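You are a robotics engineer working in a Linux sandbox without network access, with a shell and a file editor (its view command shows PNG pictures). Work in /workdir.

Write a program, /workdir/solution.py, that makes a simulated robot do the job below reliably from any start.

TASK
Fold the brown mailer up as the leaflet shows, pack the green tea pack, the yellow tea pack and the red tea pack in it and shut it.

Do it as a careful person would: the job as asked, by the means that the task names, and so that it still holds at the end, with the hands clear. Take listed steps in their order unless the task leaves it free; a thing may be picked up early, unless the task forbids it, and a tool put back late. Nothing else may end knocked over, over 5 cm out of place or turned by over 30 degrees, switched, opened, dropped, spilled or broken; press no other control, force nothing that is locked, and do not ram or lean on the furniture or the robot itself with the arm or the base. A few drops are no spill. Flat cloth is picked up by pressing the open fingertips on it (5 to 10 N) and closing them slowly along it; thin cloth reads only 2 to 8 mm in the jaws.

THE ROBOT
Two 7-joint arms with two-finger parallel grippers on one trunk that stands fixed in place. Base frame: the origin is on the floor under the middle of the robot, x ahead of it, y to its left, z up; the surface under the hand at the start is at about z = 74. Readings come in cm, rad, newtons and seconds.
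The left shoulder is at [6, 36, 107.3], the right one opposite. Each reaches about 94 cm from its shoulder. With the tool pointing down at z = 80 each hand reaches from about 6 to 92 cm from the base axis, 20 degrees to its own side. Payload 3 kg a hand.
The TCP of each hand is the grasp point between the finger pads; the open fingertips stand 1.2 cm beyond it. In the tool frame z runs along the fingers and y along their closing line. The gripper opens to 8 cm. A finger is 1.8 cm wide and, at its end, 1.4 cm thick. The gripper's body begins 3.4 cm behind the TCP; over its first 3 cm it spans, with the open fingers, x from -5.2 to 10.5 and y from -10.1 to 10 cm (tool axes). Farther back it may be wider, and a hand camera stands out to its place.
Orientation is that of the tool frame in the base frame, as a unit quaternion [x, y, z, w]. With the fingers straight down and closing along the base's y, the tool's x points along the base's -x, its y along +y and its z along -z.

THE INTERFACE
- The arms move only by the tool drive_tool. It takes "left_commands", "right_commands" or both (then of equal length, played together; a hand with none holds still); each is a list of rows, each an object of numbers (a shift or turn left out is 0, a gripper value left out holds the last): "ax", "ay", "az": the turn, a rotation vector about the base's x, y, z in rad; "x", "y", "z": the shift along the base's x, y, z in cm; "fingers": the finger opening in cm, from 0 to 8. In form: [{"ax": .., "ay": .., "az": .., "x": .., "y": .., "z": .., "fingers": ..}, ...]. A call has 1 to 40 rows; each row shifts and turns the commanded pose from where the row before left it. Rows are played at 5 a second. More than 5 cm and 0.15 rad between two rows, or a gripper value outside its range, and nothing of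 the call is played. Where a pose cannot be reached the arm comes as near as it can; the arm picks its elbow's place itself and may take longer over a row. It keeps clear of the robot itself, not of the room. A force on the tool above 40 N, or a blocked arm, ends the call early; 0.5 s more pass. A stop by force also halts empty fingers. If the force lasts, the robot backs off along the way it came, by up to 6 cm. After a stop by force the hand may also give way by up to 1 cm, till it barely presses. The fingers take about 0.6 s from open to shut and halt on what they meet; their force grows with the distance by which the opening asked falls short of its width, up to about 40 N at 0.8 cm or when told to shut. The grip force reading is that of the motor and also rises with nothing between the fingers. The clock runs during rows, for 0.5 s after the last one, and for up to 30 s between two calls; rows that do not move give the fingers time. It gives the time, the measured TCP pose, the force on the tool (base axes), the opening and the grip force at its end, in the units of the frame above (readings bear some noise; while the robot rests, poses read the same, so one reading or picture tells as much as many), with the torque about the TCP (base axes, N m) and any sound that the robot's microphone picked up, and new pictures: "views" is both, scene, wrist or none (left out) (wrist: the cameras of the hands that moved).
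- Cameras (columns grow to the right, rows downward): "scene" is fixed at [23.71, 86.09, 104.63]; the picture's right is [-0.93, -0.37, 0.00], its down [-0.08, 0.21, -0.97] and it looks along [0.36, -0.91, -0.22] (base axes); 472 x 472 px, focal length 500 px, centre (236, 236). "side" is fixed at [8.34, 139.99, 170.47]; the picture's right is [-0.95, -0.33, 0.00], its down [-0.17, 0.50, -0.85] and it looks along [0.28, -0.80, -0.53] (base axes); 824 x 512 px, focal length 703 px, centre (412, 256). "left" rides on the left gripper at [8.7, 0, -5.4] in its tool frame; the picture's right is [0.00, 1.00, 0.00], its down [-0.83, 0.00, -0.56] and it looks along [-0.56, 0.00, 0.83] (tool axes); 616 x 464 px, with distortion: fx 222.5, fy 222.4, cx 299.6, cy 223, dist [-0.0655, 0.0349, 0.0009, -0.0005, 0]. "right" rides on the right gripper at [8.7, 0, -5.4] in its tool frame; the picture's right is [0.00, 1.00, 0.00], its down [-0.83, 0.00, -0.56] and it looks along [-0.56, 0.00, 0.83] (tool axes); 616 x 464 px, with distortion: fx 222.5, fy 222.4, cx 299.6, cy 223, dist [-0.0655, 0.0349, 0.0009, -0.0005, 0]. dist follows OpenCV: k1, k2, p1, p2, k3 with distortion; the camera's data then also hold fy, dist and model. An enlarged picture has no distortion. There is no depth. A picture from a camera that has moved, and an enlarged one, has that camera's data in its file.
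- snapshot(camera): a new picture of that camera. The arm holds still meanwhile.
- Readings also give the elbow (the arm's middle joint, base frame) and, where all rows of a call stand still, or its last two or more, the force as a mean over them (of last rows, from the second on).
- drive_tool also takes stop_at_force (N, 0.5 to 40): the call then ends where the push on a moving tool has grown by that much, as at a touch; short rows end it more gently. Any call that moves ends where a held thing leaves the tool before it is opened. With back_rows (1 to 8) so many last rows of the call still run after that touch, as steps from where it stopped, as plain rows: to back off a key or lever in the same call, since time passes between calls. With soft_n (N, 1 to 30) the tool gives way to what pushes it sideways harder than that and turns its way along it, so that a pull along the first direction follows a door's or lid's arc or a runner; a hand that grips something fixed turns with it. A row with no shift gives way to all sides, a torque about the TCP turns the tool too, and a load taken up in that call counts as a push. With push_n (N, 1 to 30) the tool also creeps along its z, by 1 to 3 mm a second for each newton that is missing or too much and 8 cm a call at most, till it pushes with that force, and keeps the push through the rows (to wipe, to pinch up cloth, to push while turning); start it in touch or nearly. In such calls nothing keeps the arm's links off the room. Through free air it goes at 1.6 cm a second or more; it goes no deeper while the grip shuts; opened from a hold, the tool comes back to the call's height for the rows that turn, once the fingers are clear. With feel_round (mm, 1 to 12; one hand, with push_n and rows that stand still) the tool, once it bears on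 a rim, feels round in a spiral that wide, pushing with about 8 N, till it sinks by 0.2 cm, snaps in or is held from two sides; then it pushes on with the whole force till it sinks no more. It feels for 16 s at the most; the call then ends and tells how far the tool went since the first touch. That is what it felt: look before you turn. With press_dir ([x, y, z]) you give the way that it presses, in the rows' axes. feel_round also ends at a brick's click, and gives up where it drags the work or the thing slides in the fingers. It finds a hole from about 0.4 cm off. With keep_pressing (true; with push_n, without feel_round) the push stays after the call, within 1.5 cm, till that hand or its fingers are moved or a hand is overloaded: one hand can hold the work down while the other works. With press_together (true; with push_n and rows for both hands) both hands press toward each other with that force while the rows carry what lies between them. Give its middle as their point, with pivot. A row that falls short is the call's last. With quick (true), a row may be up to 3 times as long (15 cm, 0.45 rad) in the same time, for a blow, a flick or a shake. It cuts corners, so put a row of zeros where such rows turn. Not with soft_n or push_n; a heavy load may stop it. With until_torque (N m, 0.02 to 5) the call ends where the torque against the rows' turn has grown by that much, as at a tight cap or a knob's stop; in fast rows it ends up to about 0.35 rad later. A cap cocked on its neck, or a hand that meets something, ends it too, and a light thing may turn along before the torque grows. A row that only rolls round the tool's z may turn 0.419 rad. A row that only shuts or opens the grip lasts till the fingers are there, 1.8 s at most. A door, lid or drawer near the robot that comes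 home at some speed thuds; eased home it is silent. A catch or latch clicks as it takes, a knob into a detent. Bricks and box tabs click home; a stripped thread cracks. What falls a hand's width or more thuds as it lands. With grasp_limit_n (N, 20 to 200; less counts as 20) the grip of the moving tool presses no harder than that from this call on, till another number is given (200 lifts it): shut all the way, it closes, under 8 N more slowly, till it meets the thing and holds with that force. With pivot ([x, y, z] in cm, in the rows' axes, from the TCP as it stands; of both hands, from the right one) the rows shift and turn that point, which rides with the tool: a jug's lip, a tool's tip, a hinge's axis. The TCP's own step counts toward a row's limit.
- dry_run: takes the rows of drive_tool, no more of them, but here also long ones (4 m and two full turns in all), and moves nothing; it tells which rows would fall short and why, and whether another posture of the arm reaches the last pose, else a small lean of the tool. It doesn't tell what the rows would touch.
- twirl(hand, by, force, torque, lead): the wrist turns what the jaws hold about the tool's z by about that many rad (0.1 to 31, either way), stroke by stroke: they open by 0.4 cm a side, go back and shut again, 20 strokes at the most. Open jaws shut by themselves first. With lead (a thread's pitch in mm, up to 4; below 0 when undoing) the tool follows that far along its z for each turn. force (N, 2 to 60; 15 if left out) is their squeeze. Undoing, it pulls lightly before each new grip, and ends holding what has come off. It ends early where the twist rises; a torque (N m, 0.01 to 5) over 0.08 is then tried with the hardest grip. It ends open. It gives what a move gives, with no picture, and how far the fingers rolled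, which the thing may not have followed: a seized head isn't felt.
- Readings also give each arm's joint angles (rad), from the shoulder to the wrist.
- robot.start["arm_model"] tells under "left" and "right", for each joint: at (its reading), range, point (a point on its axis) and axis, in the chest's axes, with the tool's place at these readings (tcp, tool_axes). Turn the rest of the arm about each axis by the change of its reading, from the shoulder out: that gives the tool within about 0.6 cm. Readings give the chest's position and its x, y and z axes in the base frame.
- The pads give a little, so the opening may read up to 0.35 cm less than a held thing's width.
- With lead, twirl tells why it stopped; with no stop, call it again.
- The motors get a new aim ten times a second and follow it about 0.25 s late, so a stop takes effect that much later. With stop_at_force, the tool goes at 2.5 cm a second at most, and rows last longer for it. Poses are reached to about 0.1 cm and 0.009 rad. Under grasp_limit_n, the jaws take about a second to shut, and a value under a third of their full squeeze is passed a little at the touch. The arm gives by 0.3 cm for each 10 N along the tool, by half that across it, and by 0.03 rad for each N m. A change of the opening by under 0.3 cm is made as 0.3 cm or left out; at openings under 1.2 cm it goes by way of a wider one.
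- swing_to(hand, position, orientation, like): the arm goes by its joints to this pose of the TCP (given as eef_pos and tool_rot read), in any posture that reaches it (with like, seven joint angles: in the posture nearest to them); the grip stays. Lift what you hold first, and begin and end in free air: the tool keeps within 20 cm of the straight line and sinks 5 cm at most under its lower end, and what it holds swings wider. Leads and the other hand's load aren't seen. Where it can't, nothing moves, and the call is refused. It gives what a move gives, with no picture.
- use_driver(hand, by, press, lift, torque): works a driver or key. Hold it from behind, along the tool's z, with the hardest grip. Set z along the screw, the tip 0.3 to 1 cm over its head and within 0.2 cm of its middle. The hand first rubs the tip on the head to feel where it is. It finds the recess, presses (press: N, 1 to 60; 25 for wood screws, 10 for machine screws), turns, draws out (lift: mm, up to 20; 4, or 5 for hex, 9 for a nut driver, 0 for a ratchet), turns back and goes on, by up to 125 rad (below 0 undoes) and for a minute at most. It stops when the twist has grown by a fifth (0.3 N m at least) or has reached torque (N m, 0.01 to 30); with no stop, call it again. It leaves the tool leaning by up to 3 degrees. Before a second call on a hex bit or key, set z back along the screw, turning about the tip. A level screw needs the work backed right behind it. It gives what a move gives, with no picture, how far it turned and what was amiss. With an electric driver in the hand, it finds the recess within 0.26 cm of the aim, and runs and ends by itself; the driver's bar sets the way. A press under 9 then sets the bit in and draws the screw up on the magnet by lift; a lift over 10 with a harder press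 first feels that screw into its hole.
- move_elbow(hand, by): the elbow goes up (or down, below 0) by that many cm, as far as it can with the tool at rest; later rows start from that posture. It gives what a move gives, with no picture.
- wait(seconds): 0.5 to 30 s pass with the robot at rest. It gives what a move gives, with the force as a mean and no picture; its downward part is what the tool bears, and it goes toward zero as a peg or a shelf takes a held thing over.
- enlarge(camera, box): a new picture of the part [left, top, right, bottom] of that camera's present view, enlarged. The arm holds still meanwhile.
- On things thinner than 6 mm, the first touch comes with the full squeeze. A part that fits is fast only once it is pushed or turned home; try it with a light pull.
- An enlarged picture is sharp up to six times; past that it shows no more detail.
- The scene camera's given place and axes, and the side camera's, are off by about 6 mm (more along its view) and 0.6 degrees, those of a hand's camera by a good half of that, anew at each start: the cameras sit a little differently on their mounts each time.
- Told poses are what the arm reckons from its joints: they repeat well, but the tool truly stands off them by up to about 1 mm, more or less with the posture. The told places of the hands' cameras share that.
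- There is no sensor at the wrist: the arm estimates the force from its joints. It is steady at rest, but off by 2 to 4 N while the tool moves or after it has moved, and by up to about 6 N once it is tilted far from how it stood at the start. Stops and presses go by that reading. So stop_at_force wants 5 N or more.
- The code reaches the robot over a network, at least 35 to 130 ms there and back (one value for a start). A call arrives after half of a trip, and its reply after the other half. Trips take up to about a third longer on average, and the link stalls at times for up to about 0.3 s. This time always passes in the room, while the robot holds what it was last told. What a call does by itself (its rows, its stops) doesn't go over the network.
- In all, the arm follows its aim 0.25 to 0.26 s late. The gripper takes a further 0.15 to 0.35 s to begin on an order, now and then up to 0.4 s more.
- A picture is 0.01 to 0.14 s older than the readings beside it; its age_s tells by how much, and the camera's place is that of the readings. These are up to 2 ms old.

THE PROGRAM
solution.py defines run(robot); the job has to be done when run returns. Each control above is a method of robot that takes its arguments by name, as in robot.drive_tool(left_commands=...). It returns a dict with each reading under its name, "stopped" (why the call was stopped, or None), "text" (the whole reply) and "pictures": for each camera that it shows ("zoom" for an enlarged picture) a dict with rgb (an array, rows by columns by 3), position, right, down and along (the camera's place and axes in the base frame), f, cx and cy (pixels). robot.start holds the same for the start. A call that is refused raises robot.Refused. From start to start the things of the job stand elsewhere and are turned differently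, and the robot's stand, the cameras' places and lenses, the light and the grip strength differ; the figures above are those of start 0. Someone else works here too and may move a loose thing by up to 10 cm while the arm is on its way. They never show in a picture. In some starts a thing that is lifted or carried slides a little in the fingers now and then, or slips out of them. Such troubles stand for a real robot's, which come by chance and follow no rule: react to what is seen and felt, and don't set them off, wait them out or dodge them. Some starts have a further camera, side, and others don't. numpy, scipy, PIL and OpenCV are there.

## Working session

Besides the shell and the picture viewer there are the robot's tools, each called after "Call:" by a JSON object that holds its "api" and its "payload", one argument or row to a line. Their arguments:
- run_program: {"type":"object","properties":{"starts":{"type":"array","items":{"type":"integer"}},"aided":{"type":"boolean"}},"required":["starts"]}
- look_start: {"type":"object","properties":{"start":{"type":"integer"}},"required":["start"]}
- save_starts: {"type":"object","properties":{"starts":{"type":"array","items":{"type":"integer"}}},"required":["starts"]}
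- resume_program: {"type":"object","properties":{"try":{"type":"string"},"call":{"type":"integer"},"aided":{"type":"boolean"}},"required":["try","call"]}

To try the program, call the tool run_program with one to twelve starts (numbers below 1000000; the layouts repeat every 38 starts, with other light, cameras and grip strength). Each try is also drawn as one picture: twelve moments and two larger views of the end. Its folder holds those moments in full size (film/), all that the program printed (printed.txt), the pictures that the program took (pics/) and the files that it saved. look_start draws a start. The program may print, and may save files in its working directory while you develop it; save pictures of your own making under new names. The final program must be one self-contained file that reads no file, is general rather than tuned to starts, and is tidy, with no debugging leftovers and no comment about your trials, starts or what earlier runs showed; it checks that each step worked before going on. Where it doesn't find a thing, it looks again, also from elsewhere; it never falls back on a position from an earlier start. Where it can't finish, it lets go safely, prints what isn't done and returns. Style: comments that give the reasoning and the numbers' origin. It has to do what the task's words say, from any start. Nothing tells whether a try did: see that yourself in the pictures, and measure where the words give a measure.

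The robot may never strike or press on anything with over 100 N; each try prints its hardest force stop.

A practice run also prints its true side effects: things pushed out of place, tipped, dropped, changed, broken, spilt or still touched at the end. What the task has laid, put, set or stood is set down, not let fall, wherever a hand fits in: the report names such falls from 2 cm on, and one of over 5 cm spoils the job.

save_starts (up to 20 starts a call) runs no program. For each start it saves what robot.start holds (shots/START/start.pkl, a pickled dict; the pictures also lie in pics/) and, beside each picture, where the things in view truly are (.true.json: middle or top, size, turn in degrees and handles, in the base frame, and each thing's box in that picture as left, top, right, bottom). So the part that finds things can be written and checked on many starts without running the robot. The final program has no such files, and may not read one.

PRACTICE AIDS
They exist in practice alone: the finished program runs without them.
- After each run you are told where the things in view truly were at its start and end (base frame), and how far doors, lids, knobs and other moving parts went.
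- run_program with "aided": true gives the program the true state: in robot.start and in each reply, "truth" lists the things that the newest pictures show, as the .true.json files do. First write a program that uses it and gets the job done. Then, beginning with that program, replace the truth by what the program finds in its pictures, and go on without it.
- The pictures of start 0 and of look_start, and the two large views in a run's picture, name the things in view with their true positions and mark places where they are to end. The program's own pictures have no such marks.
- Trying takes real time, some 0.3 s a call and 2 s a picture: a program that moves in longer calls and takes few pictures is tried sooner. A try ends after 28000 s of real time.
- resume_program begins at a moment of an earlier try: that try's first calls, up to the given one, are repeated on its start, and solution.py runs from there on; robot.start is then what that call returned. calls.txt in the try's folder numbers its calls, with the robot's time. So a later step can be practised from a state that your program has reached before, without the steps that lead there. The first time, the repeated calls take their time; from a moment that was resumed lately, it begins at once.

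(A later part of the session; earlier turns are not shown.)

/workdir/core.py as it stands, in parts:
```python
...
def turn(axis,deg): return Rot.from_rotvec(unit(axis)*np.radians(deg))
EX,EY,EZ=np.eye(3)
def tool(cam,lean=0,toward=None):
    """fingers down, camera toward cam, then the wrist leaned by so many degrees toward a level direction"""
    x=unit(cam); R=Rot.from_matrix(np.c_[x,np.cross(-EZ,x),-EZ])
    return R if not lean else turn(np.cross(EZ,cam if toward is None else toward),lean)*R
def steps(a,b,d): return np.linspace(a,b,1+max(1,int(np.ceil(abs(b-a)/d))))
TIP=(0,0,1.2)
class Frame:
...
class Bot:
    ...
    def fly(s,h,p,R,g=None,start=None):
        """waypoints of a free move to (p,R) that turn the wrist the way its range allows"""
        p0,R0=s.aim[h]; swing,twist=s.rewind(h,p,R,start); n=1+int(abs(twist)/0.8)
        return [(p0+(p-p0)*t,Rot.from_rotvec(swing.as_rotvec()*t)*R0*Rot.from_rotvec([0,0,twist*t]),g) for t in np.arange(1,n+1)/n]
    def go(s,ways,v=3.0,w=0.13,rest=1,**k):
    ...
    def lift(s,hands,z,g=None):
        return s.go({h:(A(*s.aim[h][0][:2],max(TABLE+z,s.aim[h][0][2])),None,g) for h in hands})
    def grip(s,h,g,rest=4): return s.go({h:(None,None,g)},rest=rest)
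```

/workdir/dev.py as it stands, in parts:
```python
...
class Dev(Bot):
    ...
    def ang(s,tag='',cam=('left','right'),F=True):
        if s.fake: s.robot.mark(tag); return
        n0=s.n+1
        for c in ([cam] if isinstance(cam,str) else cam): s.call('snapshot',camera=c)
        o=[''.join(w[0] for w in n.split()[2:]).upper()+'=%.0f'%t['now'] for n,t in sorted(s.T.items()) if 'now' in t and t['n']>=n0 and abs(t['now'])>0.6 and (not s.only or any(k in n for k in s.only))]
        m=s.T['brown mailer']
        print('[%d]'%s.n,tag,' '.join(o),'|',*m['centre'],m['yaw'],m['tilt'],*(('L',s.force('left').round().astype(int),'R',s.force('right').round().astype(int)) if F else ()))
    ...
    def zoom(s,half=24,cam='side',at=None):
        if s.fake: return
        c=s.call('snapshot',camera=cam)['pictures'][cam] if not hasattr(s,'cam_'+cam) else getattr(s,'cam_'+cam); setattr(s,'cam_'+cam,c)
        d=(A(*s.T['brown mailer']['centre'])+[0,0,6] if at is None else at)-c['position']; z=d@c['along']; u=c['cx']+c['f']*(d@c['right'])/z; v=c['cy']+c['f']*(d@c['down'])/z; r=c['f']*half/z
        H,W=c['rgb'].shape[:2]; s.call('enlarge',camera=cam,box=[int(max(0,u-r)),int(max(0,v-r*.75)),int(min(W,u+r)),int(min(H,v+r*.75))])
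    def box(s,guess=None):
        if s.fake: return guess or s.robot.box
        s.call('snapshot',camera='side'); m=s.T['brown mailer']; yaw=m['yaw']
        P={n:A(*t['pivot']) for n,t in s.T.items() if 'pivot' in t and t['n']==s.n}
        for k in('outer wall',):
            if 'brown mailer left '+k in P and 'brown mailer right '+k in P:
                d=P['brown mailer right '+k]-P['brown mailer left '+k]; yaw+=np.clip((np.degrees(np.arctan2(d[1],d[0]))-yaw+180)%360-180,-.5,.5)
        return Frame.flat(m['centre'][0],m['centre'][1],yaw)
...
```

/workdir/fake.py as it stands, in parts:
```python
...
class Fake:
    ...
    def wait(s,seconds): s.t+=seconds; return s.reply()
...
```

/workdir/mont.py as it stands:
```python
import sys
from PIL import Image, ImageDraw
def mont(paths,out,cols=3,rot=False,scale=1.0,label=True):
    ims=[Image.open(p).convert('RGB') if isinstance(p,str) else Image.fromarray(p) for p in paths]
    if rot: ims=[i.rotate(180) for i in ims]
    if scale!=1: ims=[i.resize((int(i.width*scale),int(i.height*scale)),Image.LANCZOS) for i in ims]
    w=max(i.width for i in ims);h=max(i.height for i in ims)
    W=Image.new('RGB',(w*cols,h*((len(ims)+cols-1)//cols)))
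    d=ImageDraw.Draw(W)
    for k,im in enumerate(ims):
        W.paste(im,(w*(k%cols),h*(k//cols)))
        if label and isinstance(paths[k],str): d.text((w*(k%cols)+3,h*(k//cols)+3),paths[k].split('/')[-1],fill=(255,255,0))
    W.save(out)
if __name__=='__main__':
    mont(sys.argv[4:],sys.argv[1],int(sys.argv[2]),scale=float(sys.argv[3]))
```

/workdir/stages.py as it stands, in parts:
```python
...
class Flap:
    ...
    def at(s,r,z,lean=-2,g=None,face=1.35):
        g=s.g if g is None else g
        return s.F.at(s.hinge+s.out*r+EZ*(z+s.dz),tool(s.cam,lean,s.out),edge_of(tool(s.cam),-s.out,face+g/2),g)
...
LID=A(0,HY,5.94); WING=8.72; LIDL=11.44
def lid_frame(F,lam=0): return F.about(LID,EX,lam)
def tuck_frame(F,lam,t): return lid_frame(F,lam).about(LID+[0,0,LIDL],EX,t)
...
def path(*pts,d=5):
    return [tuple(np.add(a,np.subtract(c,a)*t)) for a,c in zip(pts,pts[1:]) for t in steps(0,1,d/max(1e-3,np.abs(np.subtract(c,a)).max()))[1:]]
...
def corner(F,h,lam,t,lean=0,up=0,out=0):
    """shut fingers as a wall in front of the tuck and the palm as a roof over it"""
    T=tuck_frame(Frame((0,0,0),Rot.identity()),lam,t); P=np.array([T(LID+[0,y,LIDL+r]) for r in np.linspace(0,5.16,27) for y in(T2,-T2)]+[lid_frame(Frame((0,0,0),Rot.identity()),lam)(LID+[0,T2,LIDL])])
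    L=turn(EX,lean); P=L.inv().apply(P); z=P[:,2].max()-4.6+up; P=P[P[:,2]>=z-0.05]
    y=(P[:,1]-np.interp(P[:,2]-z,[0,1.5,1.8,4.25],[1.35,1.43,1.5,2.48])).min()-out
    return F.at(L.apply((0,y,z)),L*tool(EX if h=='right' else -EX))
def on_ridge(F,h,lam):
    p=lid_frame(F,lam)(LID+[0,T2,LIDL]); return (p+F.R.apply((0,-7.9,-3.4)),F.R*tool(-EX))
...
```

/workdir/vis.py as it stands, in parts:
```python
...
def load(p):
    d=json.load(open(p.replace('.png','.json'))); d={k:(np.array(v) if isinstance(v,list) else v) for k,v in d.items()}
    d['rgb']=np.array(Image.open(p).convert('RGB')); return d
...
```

```bash
cd /workdir; ls runs | tail -8; ls runs/062_start26; cat runs/062_start26/printed.txt; echo ----; cat runs/060_start26/printed.txt; sed -n '/^def fingertip/,$p' runs/060_start26/solution.py; cat pm.py lg.py fl.py
```

```text
055_start26
056_start26
057_start26
058_start26
059_start26
060_start26
061_start26
062_start26
calls.txt
film
film.png
log.txt
pics
printed.txt
solution.py
[6] prebent BW=90 LLW=96 L=2 RLW=96 TF=49 | 56.7 0.4 74.2 -105.0 0 L [ 1  2 -2] R [-5  1 12]
[11] left BW=90 LLW=96 L=2 RLW=96 TF=25 | 56.7 0.4 74.1 -105.0 0 L [ 1  2 -2] R [-3  1  0]
[20] (4, 60, 0, 0, 0.5) BW=90 LLW=96 L=3 RLW=96 TF=59 | 56.7 0.4 74.2 -105.0 0 L [-1  3  3] R [0 0 0]
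[23] (4, 98, 12, 0, 0.5) BW=90 LLW=96 L=2 RLW=96 TF=98 | 56.8 0.4 74.2 -105.0 0 L [-2  3  2] R [0 0 0]
[27] (32, 58, 0, 0, 0.3) LLW=96 L=26 RLW=96 TF=65 | 56.8 0.4 74.1 -105.0 0 L [-1  3  7] R [1 1 0]
[30] ridge LLW=96 L=66 RLW=96 TF=55 | 58.0 0.1 74.1 -103.0 0 L [3 1 0] R [1 0 0]
[33] lean LLW=96 L=63 RLW=96 TF=55 | 58.5 0.0 74.1 -102.0 0 L [0 3 1] R [1 1 0]
[38] stop BW=91 LLW=96 L=52 RLW=95 TF=102 | 57.4 0.1 74.1 -103.0 0 L [-9  5  8] R [19 -4 -1]
[41] (67, 62, 12, 0, 0) BW=91 LLW=96 L=48 RLW=95 TF=108 | 57.4 0.1 74.2 -103.0 0 L [-14   7  13] R [20 -4 -1]
[44] (63, 85, 14, 0, -0.1) BW=91 LLW=96 L=37 RLW=95 TF=121 | 57.4 0.1 74.1 -103.0 0 L [-12   6  16] R [20 -4 -1]
[47] (58, 110, 18, 0, -0.3) BW=90 LLW=96 L=18 RLW=95 TF=143 | 56.7 0.3 74.2 -105.0 0 L [-2  4  3] R [ 8 -1  1]
[50] (65, 110, 18, 0, -0.3) BW=90 LLW=96 L=19 RLW=95 TF=150 | 56.7 0.3 74.2 -105.0 0 L [-1  4  5] R [ 8 -1  1]
[55] in BW=90 LLW=96 L=22 RLW=95 TF=147 | 56.6 0.4 74.1 -105.0 0 L [0 3 0] R [ 6 -1  0]
[59] down LLW=96 L=35 RLW=95 TF=85 | 61.6 -1.2 74.1 -107.0 0 L [2 3 0] R [ 3  1 -1]
[64] free LLW=96 L=29 RLW=95 TF=83 | 61.6 -1.2 74.1 -107.0 0 L [ 2  4 -2] R [ 3  2 -1]
----
[5] prebent BW=91 FW=90 LFE=90 LIW=92 LLW=96 LOW=90 LWT=87 L=14 RLW=96 RWT=90 TF=40 | 60.7 -0.7 74.3 -104.0 1 L [ 1  2 -3] R [-4  1  1]
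[9] left BW=91 FW=90 LFE=90 LIW=92 LLW=96 LOW=90 LWT=87 L=1 RLW=96 RWT=90 TF=20 | 59.1 -0.3 74.1 -104.0 0 L [ 1  2 -3] R [-4  1  0]
[14] touch BW=91 FW=90 LIW=92 LLW=96 LOW=90 LWT=87 L=3 RIW=89 RLW=96 RWT=90 TF=34 | 59.1 -0.3 74.1 -104.0 0 L [ 1  2 -3] R [1 0 6]
[17] (12, 60) BW=91 FW=90 LIW=92 LLW=96 LOW=90 LWT=87 L=15 RIW=89 RLW=96 RWT=90 TF=54 | 59.1 -0.3 74.1 -104.0 0 L [ 1  2 -3] R [ 0 -1  6]
[20] (15, 76) BW=91 FW=90 LIW=92 LLW=96 LOW=90 LWT=87 L=17 RIW=89 RLW=96 RWT=90 TF=70 | 59.1 -0.3 74.1 -104.0 0 L [ 1  2 -2] R [0 1 5]
[23] (20, 108) BW=91 FW=90 LIW=92 LLW=96 LOW=90 LWT=87 L=21 RIW=89 RLW=96 RWT=90 TF=88 | 59.1 -0.3 74.1 -104.0 0 L [ 1  2 -3] R [-2  0  5]
[26] (35, 95) FW=90 LIW=92 LLW=96 LOW=90 LWT=87 L=36 RIW=89 RLW=96 ROW=90 RWT=90 TF=75 | 59.1 -0.3 74.1 -104.0 0 L [ 1  2 -3] R [1 0 3]
[29] (52, 85) FW=90 LIW=92 LLW=96 LOW=90 LWT=87 L=26 RIW=89 RLW=96 ROW=90 RWT=90 TF=60 | 59.1 -0.4 74.1 -104.0 0 L [ 1  2 -3] R [0 0 2]
def fingertip(F,panel,point,R,g=0):
    """shut fingers whose end lies on a panel's outer face round point; the edge that touches stays put as the panel tilts"""
    R=F.R*R; x=R.apply(EX); n=panel.R.apply(EY); u=panel.R.apply(EZ); e=-0.9*np.sign(x@n)
    return (panel(point)+u*e*np.sign(x@u)-R.apply((e,0,1.2)),R,g)
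def on_tuck(F,lam,t,off=0,r=3.9): return fingertip(F,tuck_frame(F,lam,t),LID+[0,T2+off,LIDL+r],tool(-EY),None)
def on_lid(F,lam,off=0,r=4.2,g=None): return fingertip(F,lid_frame(F,lam),LID+[0,T2+off,r],tool(EY,30),g)
def path(*pts,d=5):
    return [tuple(np.add(a,np.subtract(c,a)*t)) for a,c in zip(pts,pts[1:]) for t in steps(0,1,d/max(1e-3,np.abs(np.subtract(c,a)).max()))[1:]]
def prebend(b,F,h,s):
    b.go({h:[tuck_grip(F,4*s,-s,*a) for a in path((0,0),(-5,62))]}); b.wait(3); b.ang('prebent',h)
    b.go({h:[tuck_grip(F,4*s,-s,*a) for a in path((-5,62),(0,36))]}); b.grip(h,5); b.go({h:tuck_grip(F,4*s,-s,0,36,5)}); b.ang('left',h)
def bend_tuck(b,F,h):
    b.grip(h,0); b.go({h:b.fly(h,*on_tuck(F,0,36,2.5))}); b.go({h:on_tuck(F,0,36)},v=0.6); b.ang('touch',h)
    P=(0,36),(12,60),(15,76),(20,108),(35,95),(52,85)
    for a,c in zip(P,P[1:]): b.go({h:[on_tuck(F,*x) for x in path(a,c,d=4)]},v=0.8); b.ang(str(c))
def run(robot):
    b=Dev(robot); F=b.box(); h='right'
    if b.fake: goto(b,{h:tuck_grip(F,-4,1)},z=26); b.ang('pre')
    b.go({'left':b.fly('left',home('left'),tool(-EX),8)},v=4.8,w=0.148)
    prebend(b,F,h,-1); b.lift([h],29); bend_tuck(b,F,h); b.zoom(16)
"""montage of the last N pictures (matching a pattern) of the newest run -> m1.png"""
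import sys,glob
from mont import mont
run=sorted(glob.glob('runs/*'))[-1]; a=sys.argv
P=sorted(p for p in glob.glob(run+'/pics/*.png') if any(k in p.split('/')[-1] for k in a[2].split(',')) and '000_' not in p)[-int(a[1]):]
mont(P,'m1.png',min(len(P),int(a[4]) if len(a)>4 else 3),scale=float(a[3]) if len(a)>3 else 0.8)
import re,sys,glob
run=sorted(glob.glob('runs/*'))[-1] if len(sys.argv)<4 else glob.glob('runs/%s*'%sys.argv[3])[0]
t=open(run+'/log.txt').read().split('#### ')[1:]
a,b=int(sys.argv[1]),int(sys.argv[2])
for x in t:
    n=int(x.split()[0])
    if a<=n<=b and 'eef_pos' in x:
        g=lambda k:re.search(k+r': (.*)',x).group(1).replace(' ','')
        ex=[l[:200] for l in x.split('\n')[1:] if l and not l.startswith(('t:','left','right','chest','stops so'))]
        print(x.split('\n')[0],*[h[0].upper()+' '+' '.join(g(h+k) for k in('_eef_pos','_wrist_force','_opening','_joint angles')) for h in('left','right')],ex)
import re,sys,glob
run=glob.glob('runs/%s*'%sys.argv[3])[0] if len(sys.argv)>3 else sorted(glob.glob('runs/*'))[-1]
for x in open(run+'/log.txt').read().split('#### ')[1:]:
    n=int(x.split()[0])
    if int(sys.argv[1])<=n<=int(sys.argv[2]) and 'eef_pos' in x:
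        g=lambda k:re.search(k+r': (.*)',x).group(1).replace(' ','')
        print(n,g('t'),*[h[0].upper()+' z%s g%s f%s'%(eval(g(h+'_eef_pos'))[2],g(h+'_opening'),g(h+'_finger_force')) for h in('left','right')],[l[:100] for l in x.split('\n')[1:] if l and not l.startswith(('t:','left','right','chest','stops so'))])
```

View /workdir/start0/pics/000_side.png

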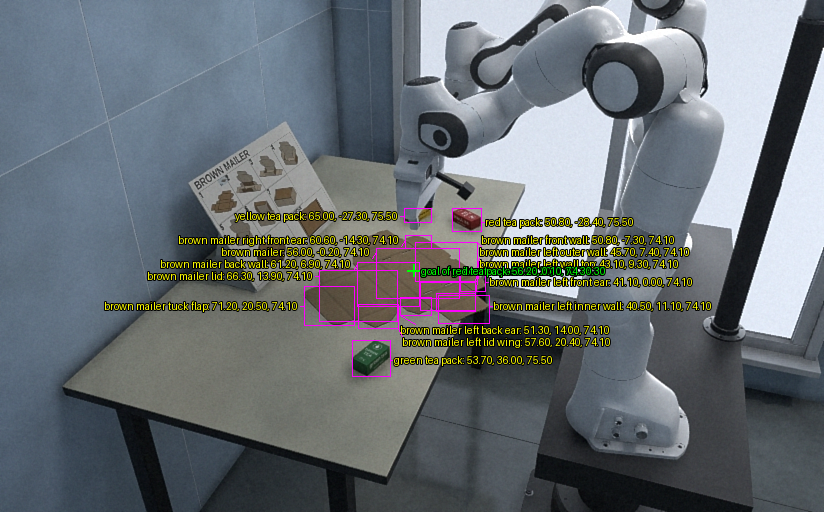

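View /workdir/runs/062_start26/film.png

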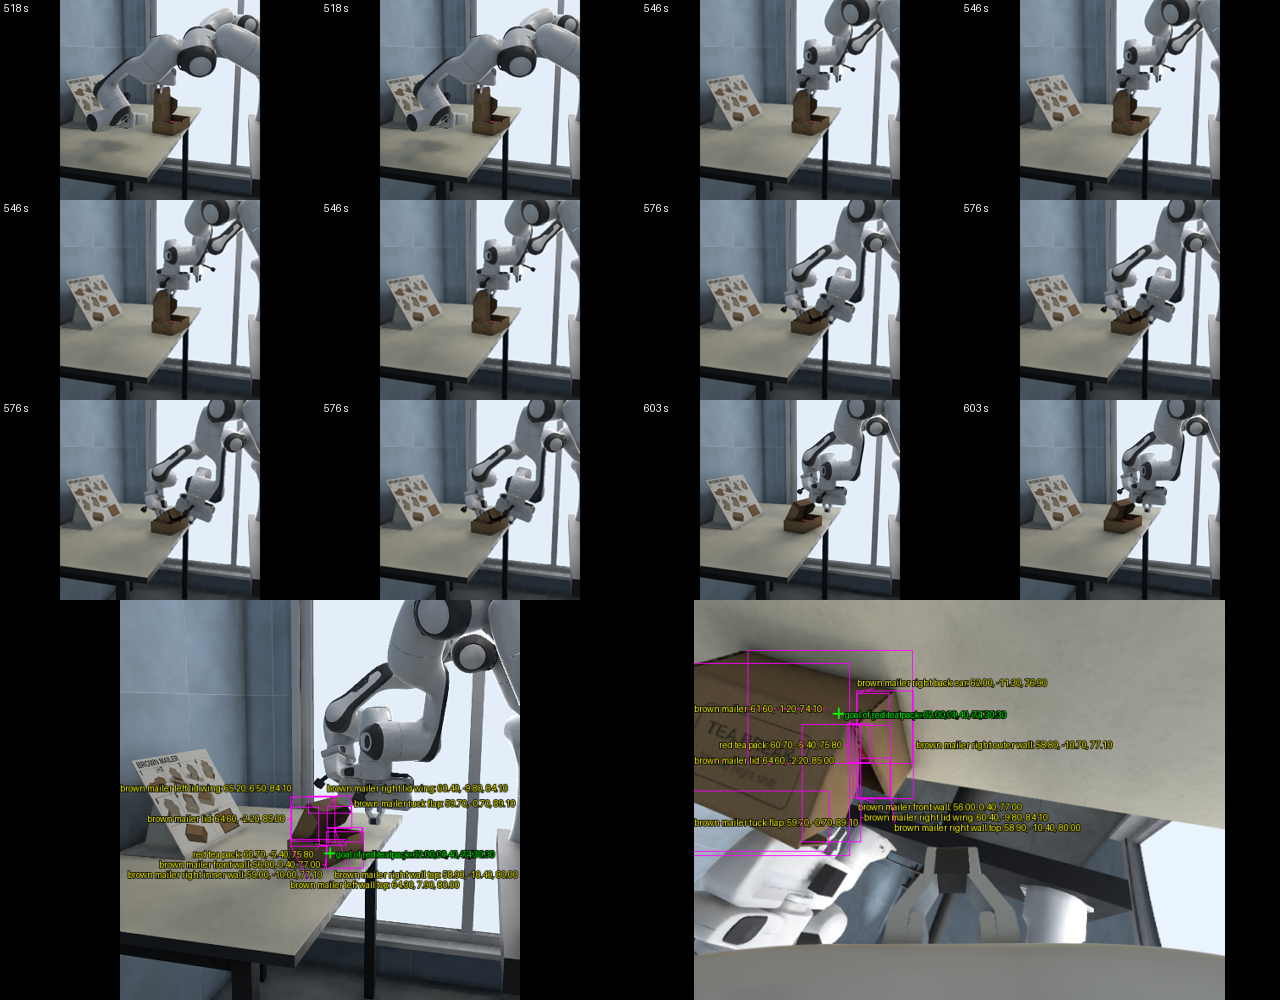

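```bash
cd /workdir; cat links.py scan.py; cat vis.py mont.py; cat runs/062_start26/calls.txt | tail -70 | head -30
```

```text
"""sphere model of the arm's last links and the hand, for arm-arm clearance"""
import numpy as np
def spheres(arm,q):
    x,M,P,Z=arm.fk(q)
    # wrist centre: crossing of axes 5 and 6
    a=np.linalg.lstsq(np.c_[Z[4],-Z[5]],P[5]-P[4],rcond=None)[0]; w=P[4]+a[0]*Z[4]
    e=P[3]+Z[3]*((w-P[3])@Z[3]); z5=Z[4]*np.sign((w-e)@Z[4]); z6=Z[5]; z7=M[:,2]
    o7=x+z7*((w-x)@z7); S=[]
    def seg(a,b,r,name,n=4):
        for t in np.linspace(0,1,n): S.append((*(a+(b-a)*t),r,name))
    seg(e-z6*4,e+z6*4,6.3,4,2); seg(w-z5*34,w-z5*21,5.6,5); seg(w-z5*17-z6*4,w-z5*9-z6*8.5,3.8,5); seg(w-z6*7.3-z5*3,w-z6*7.3,5.6,5,2)
    seg(w-z6*0,w+z6*1,4.8,6,2); seg(o7-z7*3.8,o7+z7*2,4.6,6,3); seg(o7+z7*7.5,o7+z7*8,4.6,7,2)
    S.append((*(x+M@[8.7+.6,0,-6.4]),2.6,9))
    seg(x+M@[0,-7,-7],x+M@[0,7,-7],3.3,8,6)
    return np.array(S)
def gap(arms,qs,skip=True):
    a,b=[spheres(arms[h],qs[h]) for h in('left','right')]
    d=np.linalg.norm(a[:,None,:3]-b[:,:3],axis=2)-a[:,3:4]-b[:,3]
    if skip: d[(a[:,4:5]>=8)&(b[:,4]>=8)]=99
    i,j=np.unravel_index(d.argmin(),d.shape); return d[i,j],int(a[i,4]),int(b[j,4])
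import sys,io,contextlib
from fake import *
def trial(fn,box):
    G={}; exec(open('solution.py').read(),G); r=Fake(G['Frame'].flat(*box)); out=[]
    def mark(tag): out.append((tag,dict(r.m))); r.reset()
    r.mark=mark
    with contextlib.redirect_stdout(io.StringIO()): fn(G,G['Dev'](r),r.box)
    w=lambda k:min(out,key=lambda o:o[1][k])
    return ' '.join('%s %s@%s'%(k,np.round(w(k)[1][k],2 if k in HANDS else 1),w(k)[0]) for k in('left','right','hh','ww','z'))
import numpy as np, json, cv2
from PIL import Image
def load(p):
    d=json.load(open(p.replace('.png','.json'))); d={k:(np.array(v) if isinstance(v,list) else v) for k,v in d.items()}
    d['rgb']=np.array(Image.open(p).convert('RGB')); return d
def project(c,P):
    P=np.asarray(P,float)-c['position']
    z=P@c['along']; x=P@c['right']/z; y=P@c['down']/z
    if 'dist' in c and c['dist'] is not None:
        k1,k2,p1,p2,k3=c['dist']; r2=x*x+y*y; g=1+k1*r2+k2*r2*r2+k3*r2**3
        x,y=x*g+2*p1*x*y+p2*(r2+2*x*x), y*g+p1*(r2+2*y*y)+2*p2*x*y
    return np.stack([c['f']*x+c['cx'],c.get('fy',c['f'])*y+c['cy']],-1),z
def ortho(c,org,yaw,xr,yr,res,z):
    xs=np.arange(xr[0],xr[1],1/res); ys=np.arange(yr[1],yr[0],-1/res)
    X,Y=np.meshgrid(xs,ys); cs,sn=np.cos(yaw),np.sin(yaw)
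    P=np.stack([org[0]+cs*X-sn*Y,org[1]+sn*X+cs*Y,0*X+z],-1)
    uv,d=project(c,P)
    return cv2.remap(c['rgb'],(uv[...,0]-.5).astype('f4'),(uv[...,1]-.5).astype('f4'),cv2.INTER_CUBIC)
import sys
from PIL import Image, ImageDraw
def mont(paths,out,cols=3,rot=False,scale=1.0,label=True):
    ims=[Image.open(p).convert('RGB') if isinstance(p,str) else Image.fromarray(p) for p in paths]
    if rot: ims=[i.rotate(180) for i in ims]
    if scale!=1: ims=[i.resize((int(i.width*scale),int(i.height*scale)),Image.LANCZOS) for i in ims]
    w=max(i.width for i in ims);h=max(i.height for i in ims)
    W=Image.new('RGB',(w*cols,h*((len(ims)+cols-1)//cols)))
    d=ImageDraw.Draw(W)
    for k,im in enumerate(ims):
        W.paste(im,(w*(k%cols),h*(k//cols)))
        if label and isinstance(paths[k],str): d.text((w*(k%cols)+3,h*(k//cols)+3),paths[k].split('/')[-1],fill=(255,255,0))
    W.save(out)
if __name__=='__main__':
    mont(sys.argv[4:],sys.argv[1],int(sys.argv[2]),scale=float(sys.argv[3]))
338 513.4 s drive_tool
339 515.8 s drive_tool
340 517.5 s drive_tool
341 517.6 s snapshot
342 517.6 s snapshot
343 517.6 s snapshot
344 521.2 s drive_tool
345 524.2 s drive_tool
346 527.7 s wait
347 527.8 s snapshot
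348 527.8 s snapshot
349 529.6 s drive_tool
350 532.1 s drive_tool
351 533.3 s drive_tool
352 533.3 s snapshot
353 533.4 s snapshot
354 534.3 s drive_tool
355 537.2 s drive_tool
356 538.2 s drive_tool
357 540.5 s drive_tool
358 544.3 s drive_tool
359 545.8 s drive_tool
360 549.2 s drive_tool
361 549.2 s snapshot
362 549.3 s snapshot
363 552.8 s drive_tool
364 552.9 s snapshot
365 552.9 s snapshot
366 556.5 s wait
367 560.2 s drive_tool
```

```bash
cd /workdir
python - <<'E'
import re
s=open('stages.py').read()
i=s.index('def on_ridge')
s=s[:i]+'''UNIT=Frame((0,0,0),Rot.identity())
def on_lid(lam,s,off=0): return lid_frame(UNIT,lam)(LID+[0,T2+off,s])
def on_tuck(lam,t,r,off=0): return tuck_frame(UNIT,lam,t)(LID+[0,T2+off,LIDL+r])
def jaws_at(F,h,P,lean,y,g=None):
    """open jaws closing along Y; the fingertip point y behind their middle lies at P"""
    L=turn(EX,lean); return F.at(P-L.apply(EY)*y,L*tool(EX if h=='right' else -EX),TIP,g)
def astride(lam,r1,r2,gap):
    t=brentq(lambda t:np.linalg.norm(on_tuck(lam,t,r1)-on_lid(lam,LIDL-r2))-gap,60,150)
    d=on_lid(lam,LIDL-r2)-on_tuck(lam,t,r1); return t,np.degrees(np.arctan2(d[2],d[1]))
def crease_tuck(b,F,h):
    b.grip(h,0); b.go({h:b.fly(h,*corner(F,h,2,25,0,2.5,1.5))}); b.go({h:corner(F,h,2,25,0,0.3,0.5)},v=0.6)
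    b.go({h:[corner(F,h,*x) for x in path((2,25,0,0,.5),(4,60,0,0,.5),(4,98,12,0,.5),d=3)]},v=0.8); b.wait(3); b.ang('creased')
def shut_lid(b,F,h,G=6.5,r2=6.6):
    b.go({h:[corner(F,h,*x) for x in path((4,98,12,0,.5),(3,50,0,0,.5),d=8)]}); b.lift([h],23); b.grip(h,G); b.ang('rest')
    t1,l1=astride(30,3.7,r2,G); print(t1,l1,astride(70,2.6,r2,G))
    front=lambda lam,t,lean,off=0:jaws_at(F,h,on_tuck(lam,t,3.7,off),lean,-G/2)
    def rear(lam,r1): return jaws_at(F,h,on_lid(lam,LIDL-r2),astride(lam,r1,r2,G)[1],G/2)
    b.go({h:front(2,56,l1,2)}); b.go({h:front(2,56,l1)},v=0.5); b.ang('touch')
    P=(2,56),(10,85),(30,t1)
    for a,c in zip(P,P[1:]): b.go({h:[front(*x,l1) for x in path(a,c,d=3)]},v=0.8); b.ang(str(c))
    P=(30,3.7),(45,3.2),(60,2.8),(73,2.4)
    for a,c in zip(P,P[1:]): b.go({h:[rear(*x) for x in path(a,c,d=2)]},v=0.8); b.ang(str(c))
    b.zoom(12); lean=astride(73,2.4,r2,G)[1]
    b.go({h:jaws_at(F,h,on_lid(74,LIDL-r2),lean,4,8)},v=0.25,rest=3); b.ang('opened')
    b.go({h:[jaws_at(F,h,on_lid(a,LIDL-r2),lean*(90-a)/16,4) for a in steps(74,93,2)]}); b.wait(5); b.ang('down')
    b.lift([h],14); b.ang('free'); b.wait(20); b.ang('later')
'''
open('stages.py','w').write(s)
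c=open('core.py').read().replace('as Rot\n','as Rot\nfrom scipy.optimize import brentq\n',1); open('core.py','w').write(c)
E
cat > e.py <<'E'
def run(robot):
    b=Dev(robot); b.only=('lid','tuck','back wall'); F=b.box(); h='left'
    if b.fake: crease_tuck(b,F,h)
    b.wait(3); shut_lid(b,F,h); b.zoom(12)
E
./mk; python fake.py 56.7 0.4 -105
```

```text
creased        L 0.83 j4 R 9.00 j0 hand-hand 21.0 links 18.9 body-z 13.7 t=15
rest           L 0.88 j4 R 9.00 j0 hand-hand 21.2 links 19.5 body-z 14.9 t=23
111.54502616511985 -25.874345237197936 (108.25425259927093, np.float64(4.2158761702044405))
touch          L 0.80 j2 R 9.00 j0 hand-hand 21.6 links 18.9 body-z 17.8 t=26
(10, 85)       L 0.86 j2 R 9.00 j0 hand-hand 23.6 links 19.0 body-z 15.3 t=29
(30, 111.54502616511985) L 0.94 j2 R 9.00 j0 hand-hand 23.6 links 18.2 body-z 11.4 t=31
(45, 3.2)      L 0.98 j2 R 9.00 j0 hand-hand 22.7 links 17.6 body-z 11.5 t=33
(60, 2.8)      L 1.09 j4 R 9.00 j0 hand-hand 22.0 links 17.7 body-z 12.2 t=36
(73, 2.4)      L 0.95 j4 R 9.00 j0 hand-hand 22.0 links 19.6 body-z 10.8 t=38
opened         L 0.93 j4 R 9.00 j0 hand-hand 22.0 links 22.5 body-z 10.7 t=40
down           L 0.93 j4 R 9.00 j0 hand-hand 22.0 links 21.6 body-z 10.3 t=48
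free           L 0.99 j4 R 9.00 j0 hand-hand 22.0 links 19.8 body-z 12.6 t=49
later          L 9.00 j0 R 9.00 j0 hand-hand 99.0 links 99.0 body-z 99.0 t=69
```

Call:
{"api": "resume_program", "payload": {
  "try": "runs/062_start26",
  "call": 365,
  "aided": true
}}

```text
start 26: the program ran to its end; ended at 611 s after 42 calls; force stops 0; side effects: none; picture: runs/063_start26/film.png
truly, at the start (base frame, cm): brown mailer middle [59.0, -10.0, 74.1], turned -91.0 degrees; green tea pack middle [79.3, 19.6, 75.5], turned -99.0 degrees; brown mailer inside top [59.4, -10.0, 74.3], turned -91.0 degrees; yellow tea pack middle [70.9, -37.1, 75.5], turned 90.0 degrees; red tea pack middle [87.6, -27.3, 75.5], turned 176.0 degrees; brown mailer left inner wall middle [59.3, 9.1, 74.1], turned to 0.0 degrees (shut 90.0, open 0.0); brown mailer left wall top middle [59.2, 5.9, 74.1], turned to 0.0 degrees (shut 90.0, open 0.0); brown mailer left front ear middle [50.5, 2.2, 74.1], turned to -0.0 degrees (shut 90.0, open 0.0); brown mailer left outer wall middle [59.2, 2.7, 74.1], turned to -0.0 degrees (shut 90.0, open 0.0); brown mailer left back ear middle [67.8, 2.0, 74.1], turned to 0.0 degrees (shut 90.0, open 0.0); brown mailer front wall middle [50.3, -9.9, 74.1], turned to -0.0 degrees (shut 90.0, open 0.0); brown mailer right front ear middle [50.2, -22.0, 74.1], turned to -0.0 degrees (shut 90.0, open 0.0); brown mailer right inner wall middle [58.8, -29.2, 74.1], turned to 0.0 degrees (shut 90.0, open 0.0); brown mailer right wall top middle [58.8, -26.0, 74.1], turned to 0.0 degrees (shut 90.0, open 0.0); brown mailer back wall middle [67.8, -10.1, 74.1], turned to -0.0 degrees (shut 90.0, open 0.0); brown mailer left lid wing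 middle [76.7, 0.6, 74.1], turned to 0.0 degrees (shut 90.0, open 0.0)
truly, at the end (base frame, cm): brown mailer middle [56.5, 0.5, 74.1], turned -105.0 degrees; brown mailer lid middle [56.5, 0.5, 79.7], turned to 91.2 degrees (shut 90.0, open 0.0); brown mailer front wall middle [50.8, 2.0, 77.0], turned to 89.3 degrees (shut 90.0, open 0.0); brown mailer tuck flap middle [51.0, 2.0, 76.9], turned to 88.4 degrees (shut 90.0, open 0.0); brown mailer right wall top middle [54.0, -8.7, 80.0], turned to 90.2 degrees (shut 90.0, open 0.0); brown mailer left wall top middle [58.9, 9.7, 80.0], turned to 87.3 degrees (shut 90.0, open 0.0); brown mailer left lid wing middle [58.7, 8.7, 77.6], turned to 96.3 degrees (shut 90.0, open 0.0); brown mailer right lid wing middle [54.3, -7.7, 77.6], turned to 95.5 degrees (shut 90.0, open 0.0); brown mailer back wall middle [62.1, -1.0, 77.1], turned to 91.1 degrees (shut 90.0, open 0.0); brown mailer left inner wall middle [58.8, 9.3, 77.1], turned to 92.0 degrees (shut 90.0, open 0.0); brown mailer right inner wall middle [54.1, -8.3, 77.1], turned to 89.1 degrees (shut 90.0, open 0.0); brown mailer left front ear middle [55.7, 10.6, 77.0], turned to 89.5 degrees (shut 90.0, open 0.0); brown mailer right outer wall middle [54.0, -9.0, 77.1], turned to 89.5 degrees (shut 90.0, open 0.0); brown mailer left outer wall middle [59.0, 10.0, 77.1], turned to 89.5 degrees (shut 90.0, open 0.0)
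truly, parts that move: brown mailer left inner wall turns from 90 (shut) to 0 (open) degrees: 0 at the start, 0 to 92 on the way, 92 at the end; brown mailer left wall top turns from 90 (shut) to 0 (open) degrees: 0 at the start, 0 to 87.4 on the way, 87.3 at the end; brown mailer left front ear turns from 90 (shut) to 0 (open) degrees: -0 at the start, -0 to 89.5 on the way, 89.5 at the end; brown mailer left outer wall turns from 90 (shut) to 0 (open) degrees: -0 at the start, -0 to 89.5 on the way, 89.5 at the end; brown mailer left back ear turns from 90 (shut) to 0 (open) degrees: 0 at the start, 0 to 89.5 on the way, 89.5 at the end; brown mailer front wall turns from 90 (shut) to 0 (open) degrees: -0 at the start, -0 to 90.1 on the way, 89.3 at the end; brown mailer right front ear turns from 90 (shut) to 0 (open) degrees: -0 at the start, -0 to 89.5 on the way, 89.5 at the end; brown mailer right inner wall turns from 90 (shut) to 0 (open) degrees: 0 at the start, 0 to 89.1 on the way, 89.1 at the end
[7] rest BW=90 LLW=96 L=1 RLW=96 TF=55 | 56.8 0.4 74.1 -105.0 0 L [ 0  1 -1] R [0 0 0]
111.54502616511985 -25.874345237197936 (108.25425259927093, np.float64(4.2158761702044405))
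[11] touch BW=90 LLW=96 L=1 RLW=96 TF=63 | 56.8 0.4 74.1 -105.0 0 L [ 0  2 -1] R [ 1 -2  0]
[14] (10, 85) BW=91 LLW=96 L=9 RLW=96 TF=88 | 56.8 0.4 74.1 -105.0 0 L [-1  1  0] R [ 1 -1  0]
[17] (30, 111.54502616511985) BW=91 LLW=96 L=27 RLW=96 TF=112 | 56.8 0.4 74.1 -105.0 0 L [0 0 4] R [ 0 -1  0]
[20] (45, 3.2) BW=91 LLW=96 L=40 RLW=96 TF=112 | 56.8 0.4 74.1 -105.0 0 L [2 1 3] R [0 0 0]
[23] (60, 2.8) BW=91 LLW=96 L=55 RLW=96 TF=111 | 56.8 0.4 74.1 -105.0 0 L [1 3 6] R [0 0 0]
[26] (73, 2.4) BW=91 LLW=96 L=69 RLW=96 TF=109 | 56.8 0.4 74.1 -105.0 0 L [-1  5  7] R [0 1 1]
[31] opened BW=91 LLW=96 L=72 RLW=96 TF=102 | 56.6 0.5 74.1 -105.0 0 L [4 2 4] R [0 1 1]
[35] down BW=91 LLW=96 L=91 RLW=96 TF=88 | 56.5 0.5 74.1 -105.0 0 L [ 2  3 10] R [0 1 1]
[38] free BW=91 LLW=96 L=91 RLW=96 TF=88 | 56.5 0.5 74.1 -105.0 0 L [ 4  2 -2] R [0 0 0]
[41] later BW=91 LLW=96 L=91 RLW=96 TF=88 | 56.5 0.5 74.1 -105.0 0 L [ 4  2 -2] R [0 0 0]
```

View /workdir/runs/063_start26/film.png

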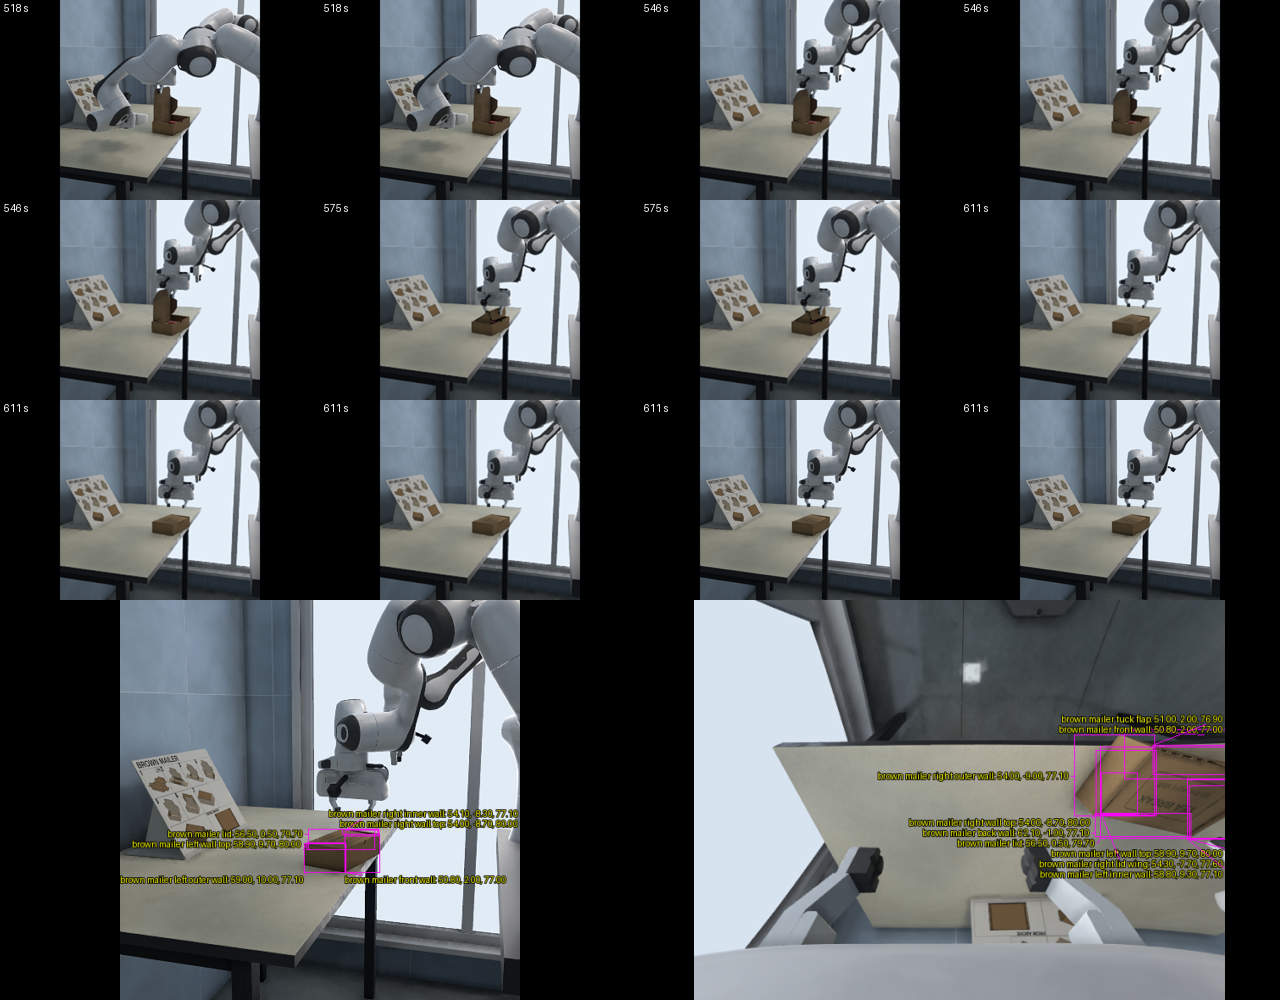

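```bash
cd /workdir; cp stages.py stages_063.py; python - <<'E'
import json,glob,numpy as np,pickle
for n in range(38):
    T={}
    for f in glob.glob('shots/%d/pics/*.true.json'%n):
        d=json.load(open(f)); d=d.get('things',d) if isinstance(d,dict) else d
        for t in d: T[t['name']]=t
    s=pickle.load(open('shots/%d/start.pkl'%n,'rb'))
    m=T['brown mailer']; c=np.array(m['centre'][:2]); a=np.radians(m['yaw']); R=np.array([[np.cos(a),np.sin(a)],[-np.sin(a),np.cos(a)]])
    print(n,c,m['yaw'],*['%s(%.0f,%.0f,%.0f)'%(k[0],*T[k+' tea pack']['centre'][:2],T[k+' tea pack']['yaw']) if k+' tea pack' in T else k+'?' for k in('green','yellow','red')],'S' if 'side' in s['pictures'] else '-',[ (k,v['centre']) for k,v in T.items() if 'mailer' not in k and 'pack' not in k])
E
```

```text
0 [56.  -0.2] -36.0 g(54,36,163) y(65,-27,-21) r(51,-28,60) S []
1 [47.  -4.7] -88.0 g(62,18,-130) y(37,-38,-11) r(64,-23,84) S []
2 [57.8 -6.8] -73.0 g(75,31,-166) y(56,-36,-166) r(66,-42,-144) S []
3 [47.5  0.8] -92.0 g(54,29,-91) y(42,-28,102) r(56,-27,-172) S []
4 [59.9  8. ] 1.0 g(46,41,-51) y(48,-24,66) r(41,-8,-149) S []
5 [60.8  0.4] 155.0 g(57,34,-130) y(59,-33,65) r(71,-34,85) S []
6 [49.6  1.2] -103.0 g(73,20,-153) y(58,-30,71) r(76,-21,-172) S []
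7 [56.6 20.5] -152.0 g(63,48,19) y(51,-14,-92) r(69,-13,8) S [('leaflet', [90.7, 1.8, 87.3])]
8 [42.9  9.9] -97.0 g(60,31,45) y(54,-22,-46) r(42,-20,53) S []
9 [64.7  7.1] 121.0 g(69,32,54) y(52,-29,71) r(69,-22,-167) S []
10 [ 59.4 -14.4] -26.0 g(60,32,-113) y(50,-33,-146) r(53,-49,131) S []
11 [58.1  1.6] 131.0 g(71,42,-73) y(62,-24,62) r(86,-20,-111) S []
12 [61.3  7. ] -63.0 g(81,36,84) y(56,-28,88) r(57,-21,88) S []
13 [58.1 -1.9] -85.0 g(57,27,72) y(66,-37,53) r(79,-24,179) S []
14 [48.5  5.3] -79.0 g(55,38,157) y(68,-29,-40) r(49,-31,-65) S []
15 [ 47.  -11.9] -61.0 g(62,21,-22) y(50,-44,116) r(64,-39,160) S []
16 [58.  -5.7] 42.0 g(60,29,-18) y(48,-35,132) r(61,-38,17) S []
17 [50.2  6.8] -86.0 g(48,38,-171) y(64,-26,89) r(68,-16,-171) S []
18 [55.4 -2.9] -88.0 g(72,24,-17) y(80,-32,80) r(70,-40,92) S []
19 [55.9 17.3] -164.0 g(57,39,122) y(64,-35,2) r(51,-24,66) S []
20 [55.3  1.6] -79.0 g(69,39,112) y(62,-34,123) r(49,-27,-174) S []
21 [50.9  2.2] -85.0 g(64,34,176) y(57,-33,111) r(72,-18,-33) S []
22 [51.4 -3.3] -96.0 g(75,15,50) y(62,-28,13) r(73,-31,-13) S []
23 [54.   4.5] -132.0 g(58,32,11) y(56,-24,-166) r(66,-27,-118) S []
24 [56.9 -5.8] -62.0 g(62,24,136) y(53,-45,75) r(57,-34,-172) S []
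25 [67.9  4.2] 43.0 g(77,38,80) y(75,-24,-57) r(66,-36,-91) S []
26 [ 59. -10.] -91.0 g(79,20,-99) y(71,-37,90) r(88,-27,176) S []
27 [53.3 11.5] -120.0 g(47,41,48) y(58,-16,157) r(75,-14,70) S []
28 [60.8  5.2] -23.0 g(64,43,-75) y(49,-17,147) r(58,-25,-94) S []
29 [60.2  1.4] 112.0 g(56,33,146) y(59,-29,154) r(44,-26,-179) S []
30 [44.1 17.7] -100.0 g(57,42,-64) y(50,-16,-40) r(61,-27,16) S [('leaflet', [90.2, 4.3, 87.3])]
31 [ 62.2 -10.1] 31.0 g(69,20,34) y(54,-47,134) r(83,-34,-22) S []
32 [56.7  4.8] -106.0 g(78,33,120) y(75,-25,-169) r(64,-23,-86) S []
33 [61.2  8.3] -178.0 g(59,29,-27) y(64,-28,12) r(49,-22,12) S []
34 [62.2  1.7] -171.0 g(71,46,-132) y(51,-32,20) r(77,-34,56) S []
35 [63.3 -0.2] 64.0 g(71,32,-125) y(72,-27,35) r(51,-28,128) S []
36 [62.9 -0.9] -33.0 g(47,23,-153) y(57,-28,-94) r(48,-26,8) S []
37 [50.9  3.3] -103.0 g(61,31,-158) y(42,-30,114) r(59,-21,106) S []
```

```bash
cd /workdir; ls runs/063_start26/pics | head -8; ls runs/058_start26/pics | tr '\n' ' ' | head -c 900; echo; sed -n '/^def run/,$p' runs/033_start26/solution.py; sed -n '/^def run/,$p' runs/037_start26/solution.py;  sed -n '/^def run/,$p' runs/054_start26/solution.py; cat shots/4/pics/000_left.json; python -c "
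import pickle
s=pickle.load(open('shots/4/start.pkl','rb')); print(s.keys()); print({k:(v if k!='rgb' else v.shape) for k,v in s['pictures']['left'].items()})"
python mont.py m1.png 3 0.7 shots/4/pics/000_left.png shots/4/pics/000_right.png shots/8/pics/000_left.png shots/25/pics/000_right.png shots/11/pics/000_left.png shots/30/pics/000_right.png
```

```text
425_right.json
425_right.png
426_side.json
426_side.png
431_left.json
431_left.png
432_right.json
432_right.png
300_right.json 300_right.png 301_side.json 301_side.png 327_side.json 327_side.png 328_left.json 328_left.png 329_right.json 329_right.png 330_side.json 330_side.png 331_zoom.json 331_zoom.png 
def run(robot):
    b=Dev(robot); F=b.box(); s=1; G=Frame.flat(56,0,-105)
    fold_ear(b,F,1,-1,'right'); park(b,['left']); F=b.box(F)
    take_ear(b,'right',F,1,-1,0); drag(b,'right',F,G,lambda f:ear_grip(f,1,-1,0)); leave_ear(b,'right',G,1,-1,0); F=b.box(G); b.ang('dragged')
    fold_ear(b,F,1,1,'right'); park(b,HANDS); F=b.box(F)
    fold_ear(b,F,-1,1,'left'); F=b.box(F)
    fold_ear(b,F,-1,-1,'left'); park(b,HANDS); F=b.box(F)
    raise_walls(b,F,s); trap(b,F,s); b.zoom(18)
def run(robot):
    b=Dev(robot); F=b.box(); s=1
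    trap(b,F,s); roll_side(b,F,s); b.zoom(14)
def run(robot):
    b=Dev(robot); F=Frame.flat(56.7,0.2,-104)
    b.go({'left':F.at((-9.49,-.5,2.6),tool(-EY))}); lock_side(b,F,-1); b.zoom()
{"position": [48.0, 36.99, 104.85], "right": [0.0004, 1.0, 0.0008], "down": [0.8264, -0.0008, 0.5631], "along": [0.5631, 0.0005, -0.8264], "f": 222.5, "cx": 299.6, "cy": 223.0, "fy": 222.4, "dist": [-0.0655, 0.0349, 0.0009, -0.0005, 0], "model": "radial", "age_s": 0.037}dict_keys(['stopped', 'text', 't', 'left_eef_pos', 'left_tool_rot', 'left_wrist_force', 'left_torque', 'left_opening', 'left_finger_force', 'left_joint angles', 'left_elbow', 'right_eef_pos', 'right_tool_rot', 'right_wrist_force', 'right_torque', 'right_opening', 'right_finger_force', 'right_joint angles', 'right_elbow', 'chest position', 'chest axes', 'pictures', 'arm_model'])
{'position': array([ 48.  ,  36.99, 104.85]), 'right': array([4.e-04, 1.e+00, 8.e-04]), 'down': array([ 8.264e-01, -8.000e-04,  5.631e-01]), 'along': array([ 5.631e-01,  5.000e-04, -8.264e-01]), 'f': 222.5, 'cx': 299.6, 'cy': 223.0, 'fy': 222.4, 'dist': array([-0.0655,  0.0349,  0.0009, -0.0005,  0.    ]), 'model': 'radial', 'age_s': 0.037, 'rgb': (464, 616, 3)}
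```

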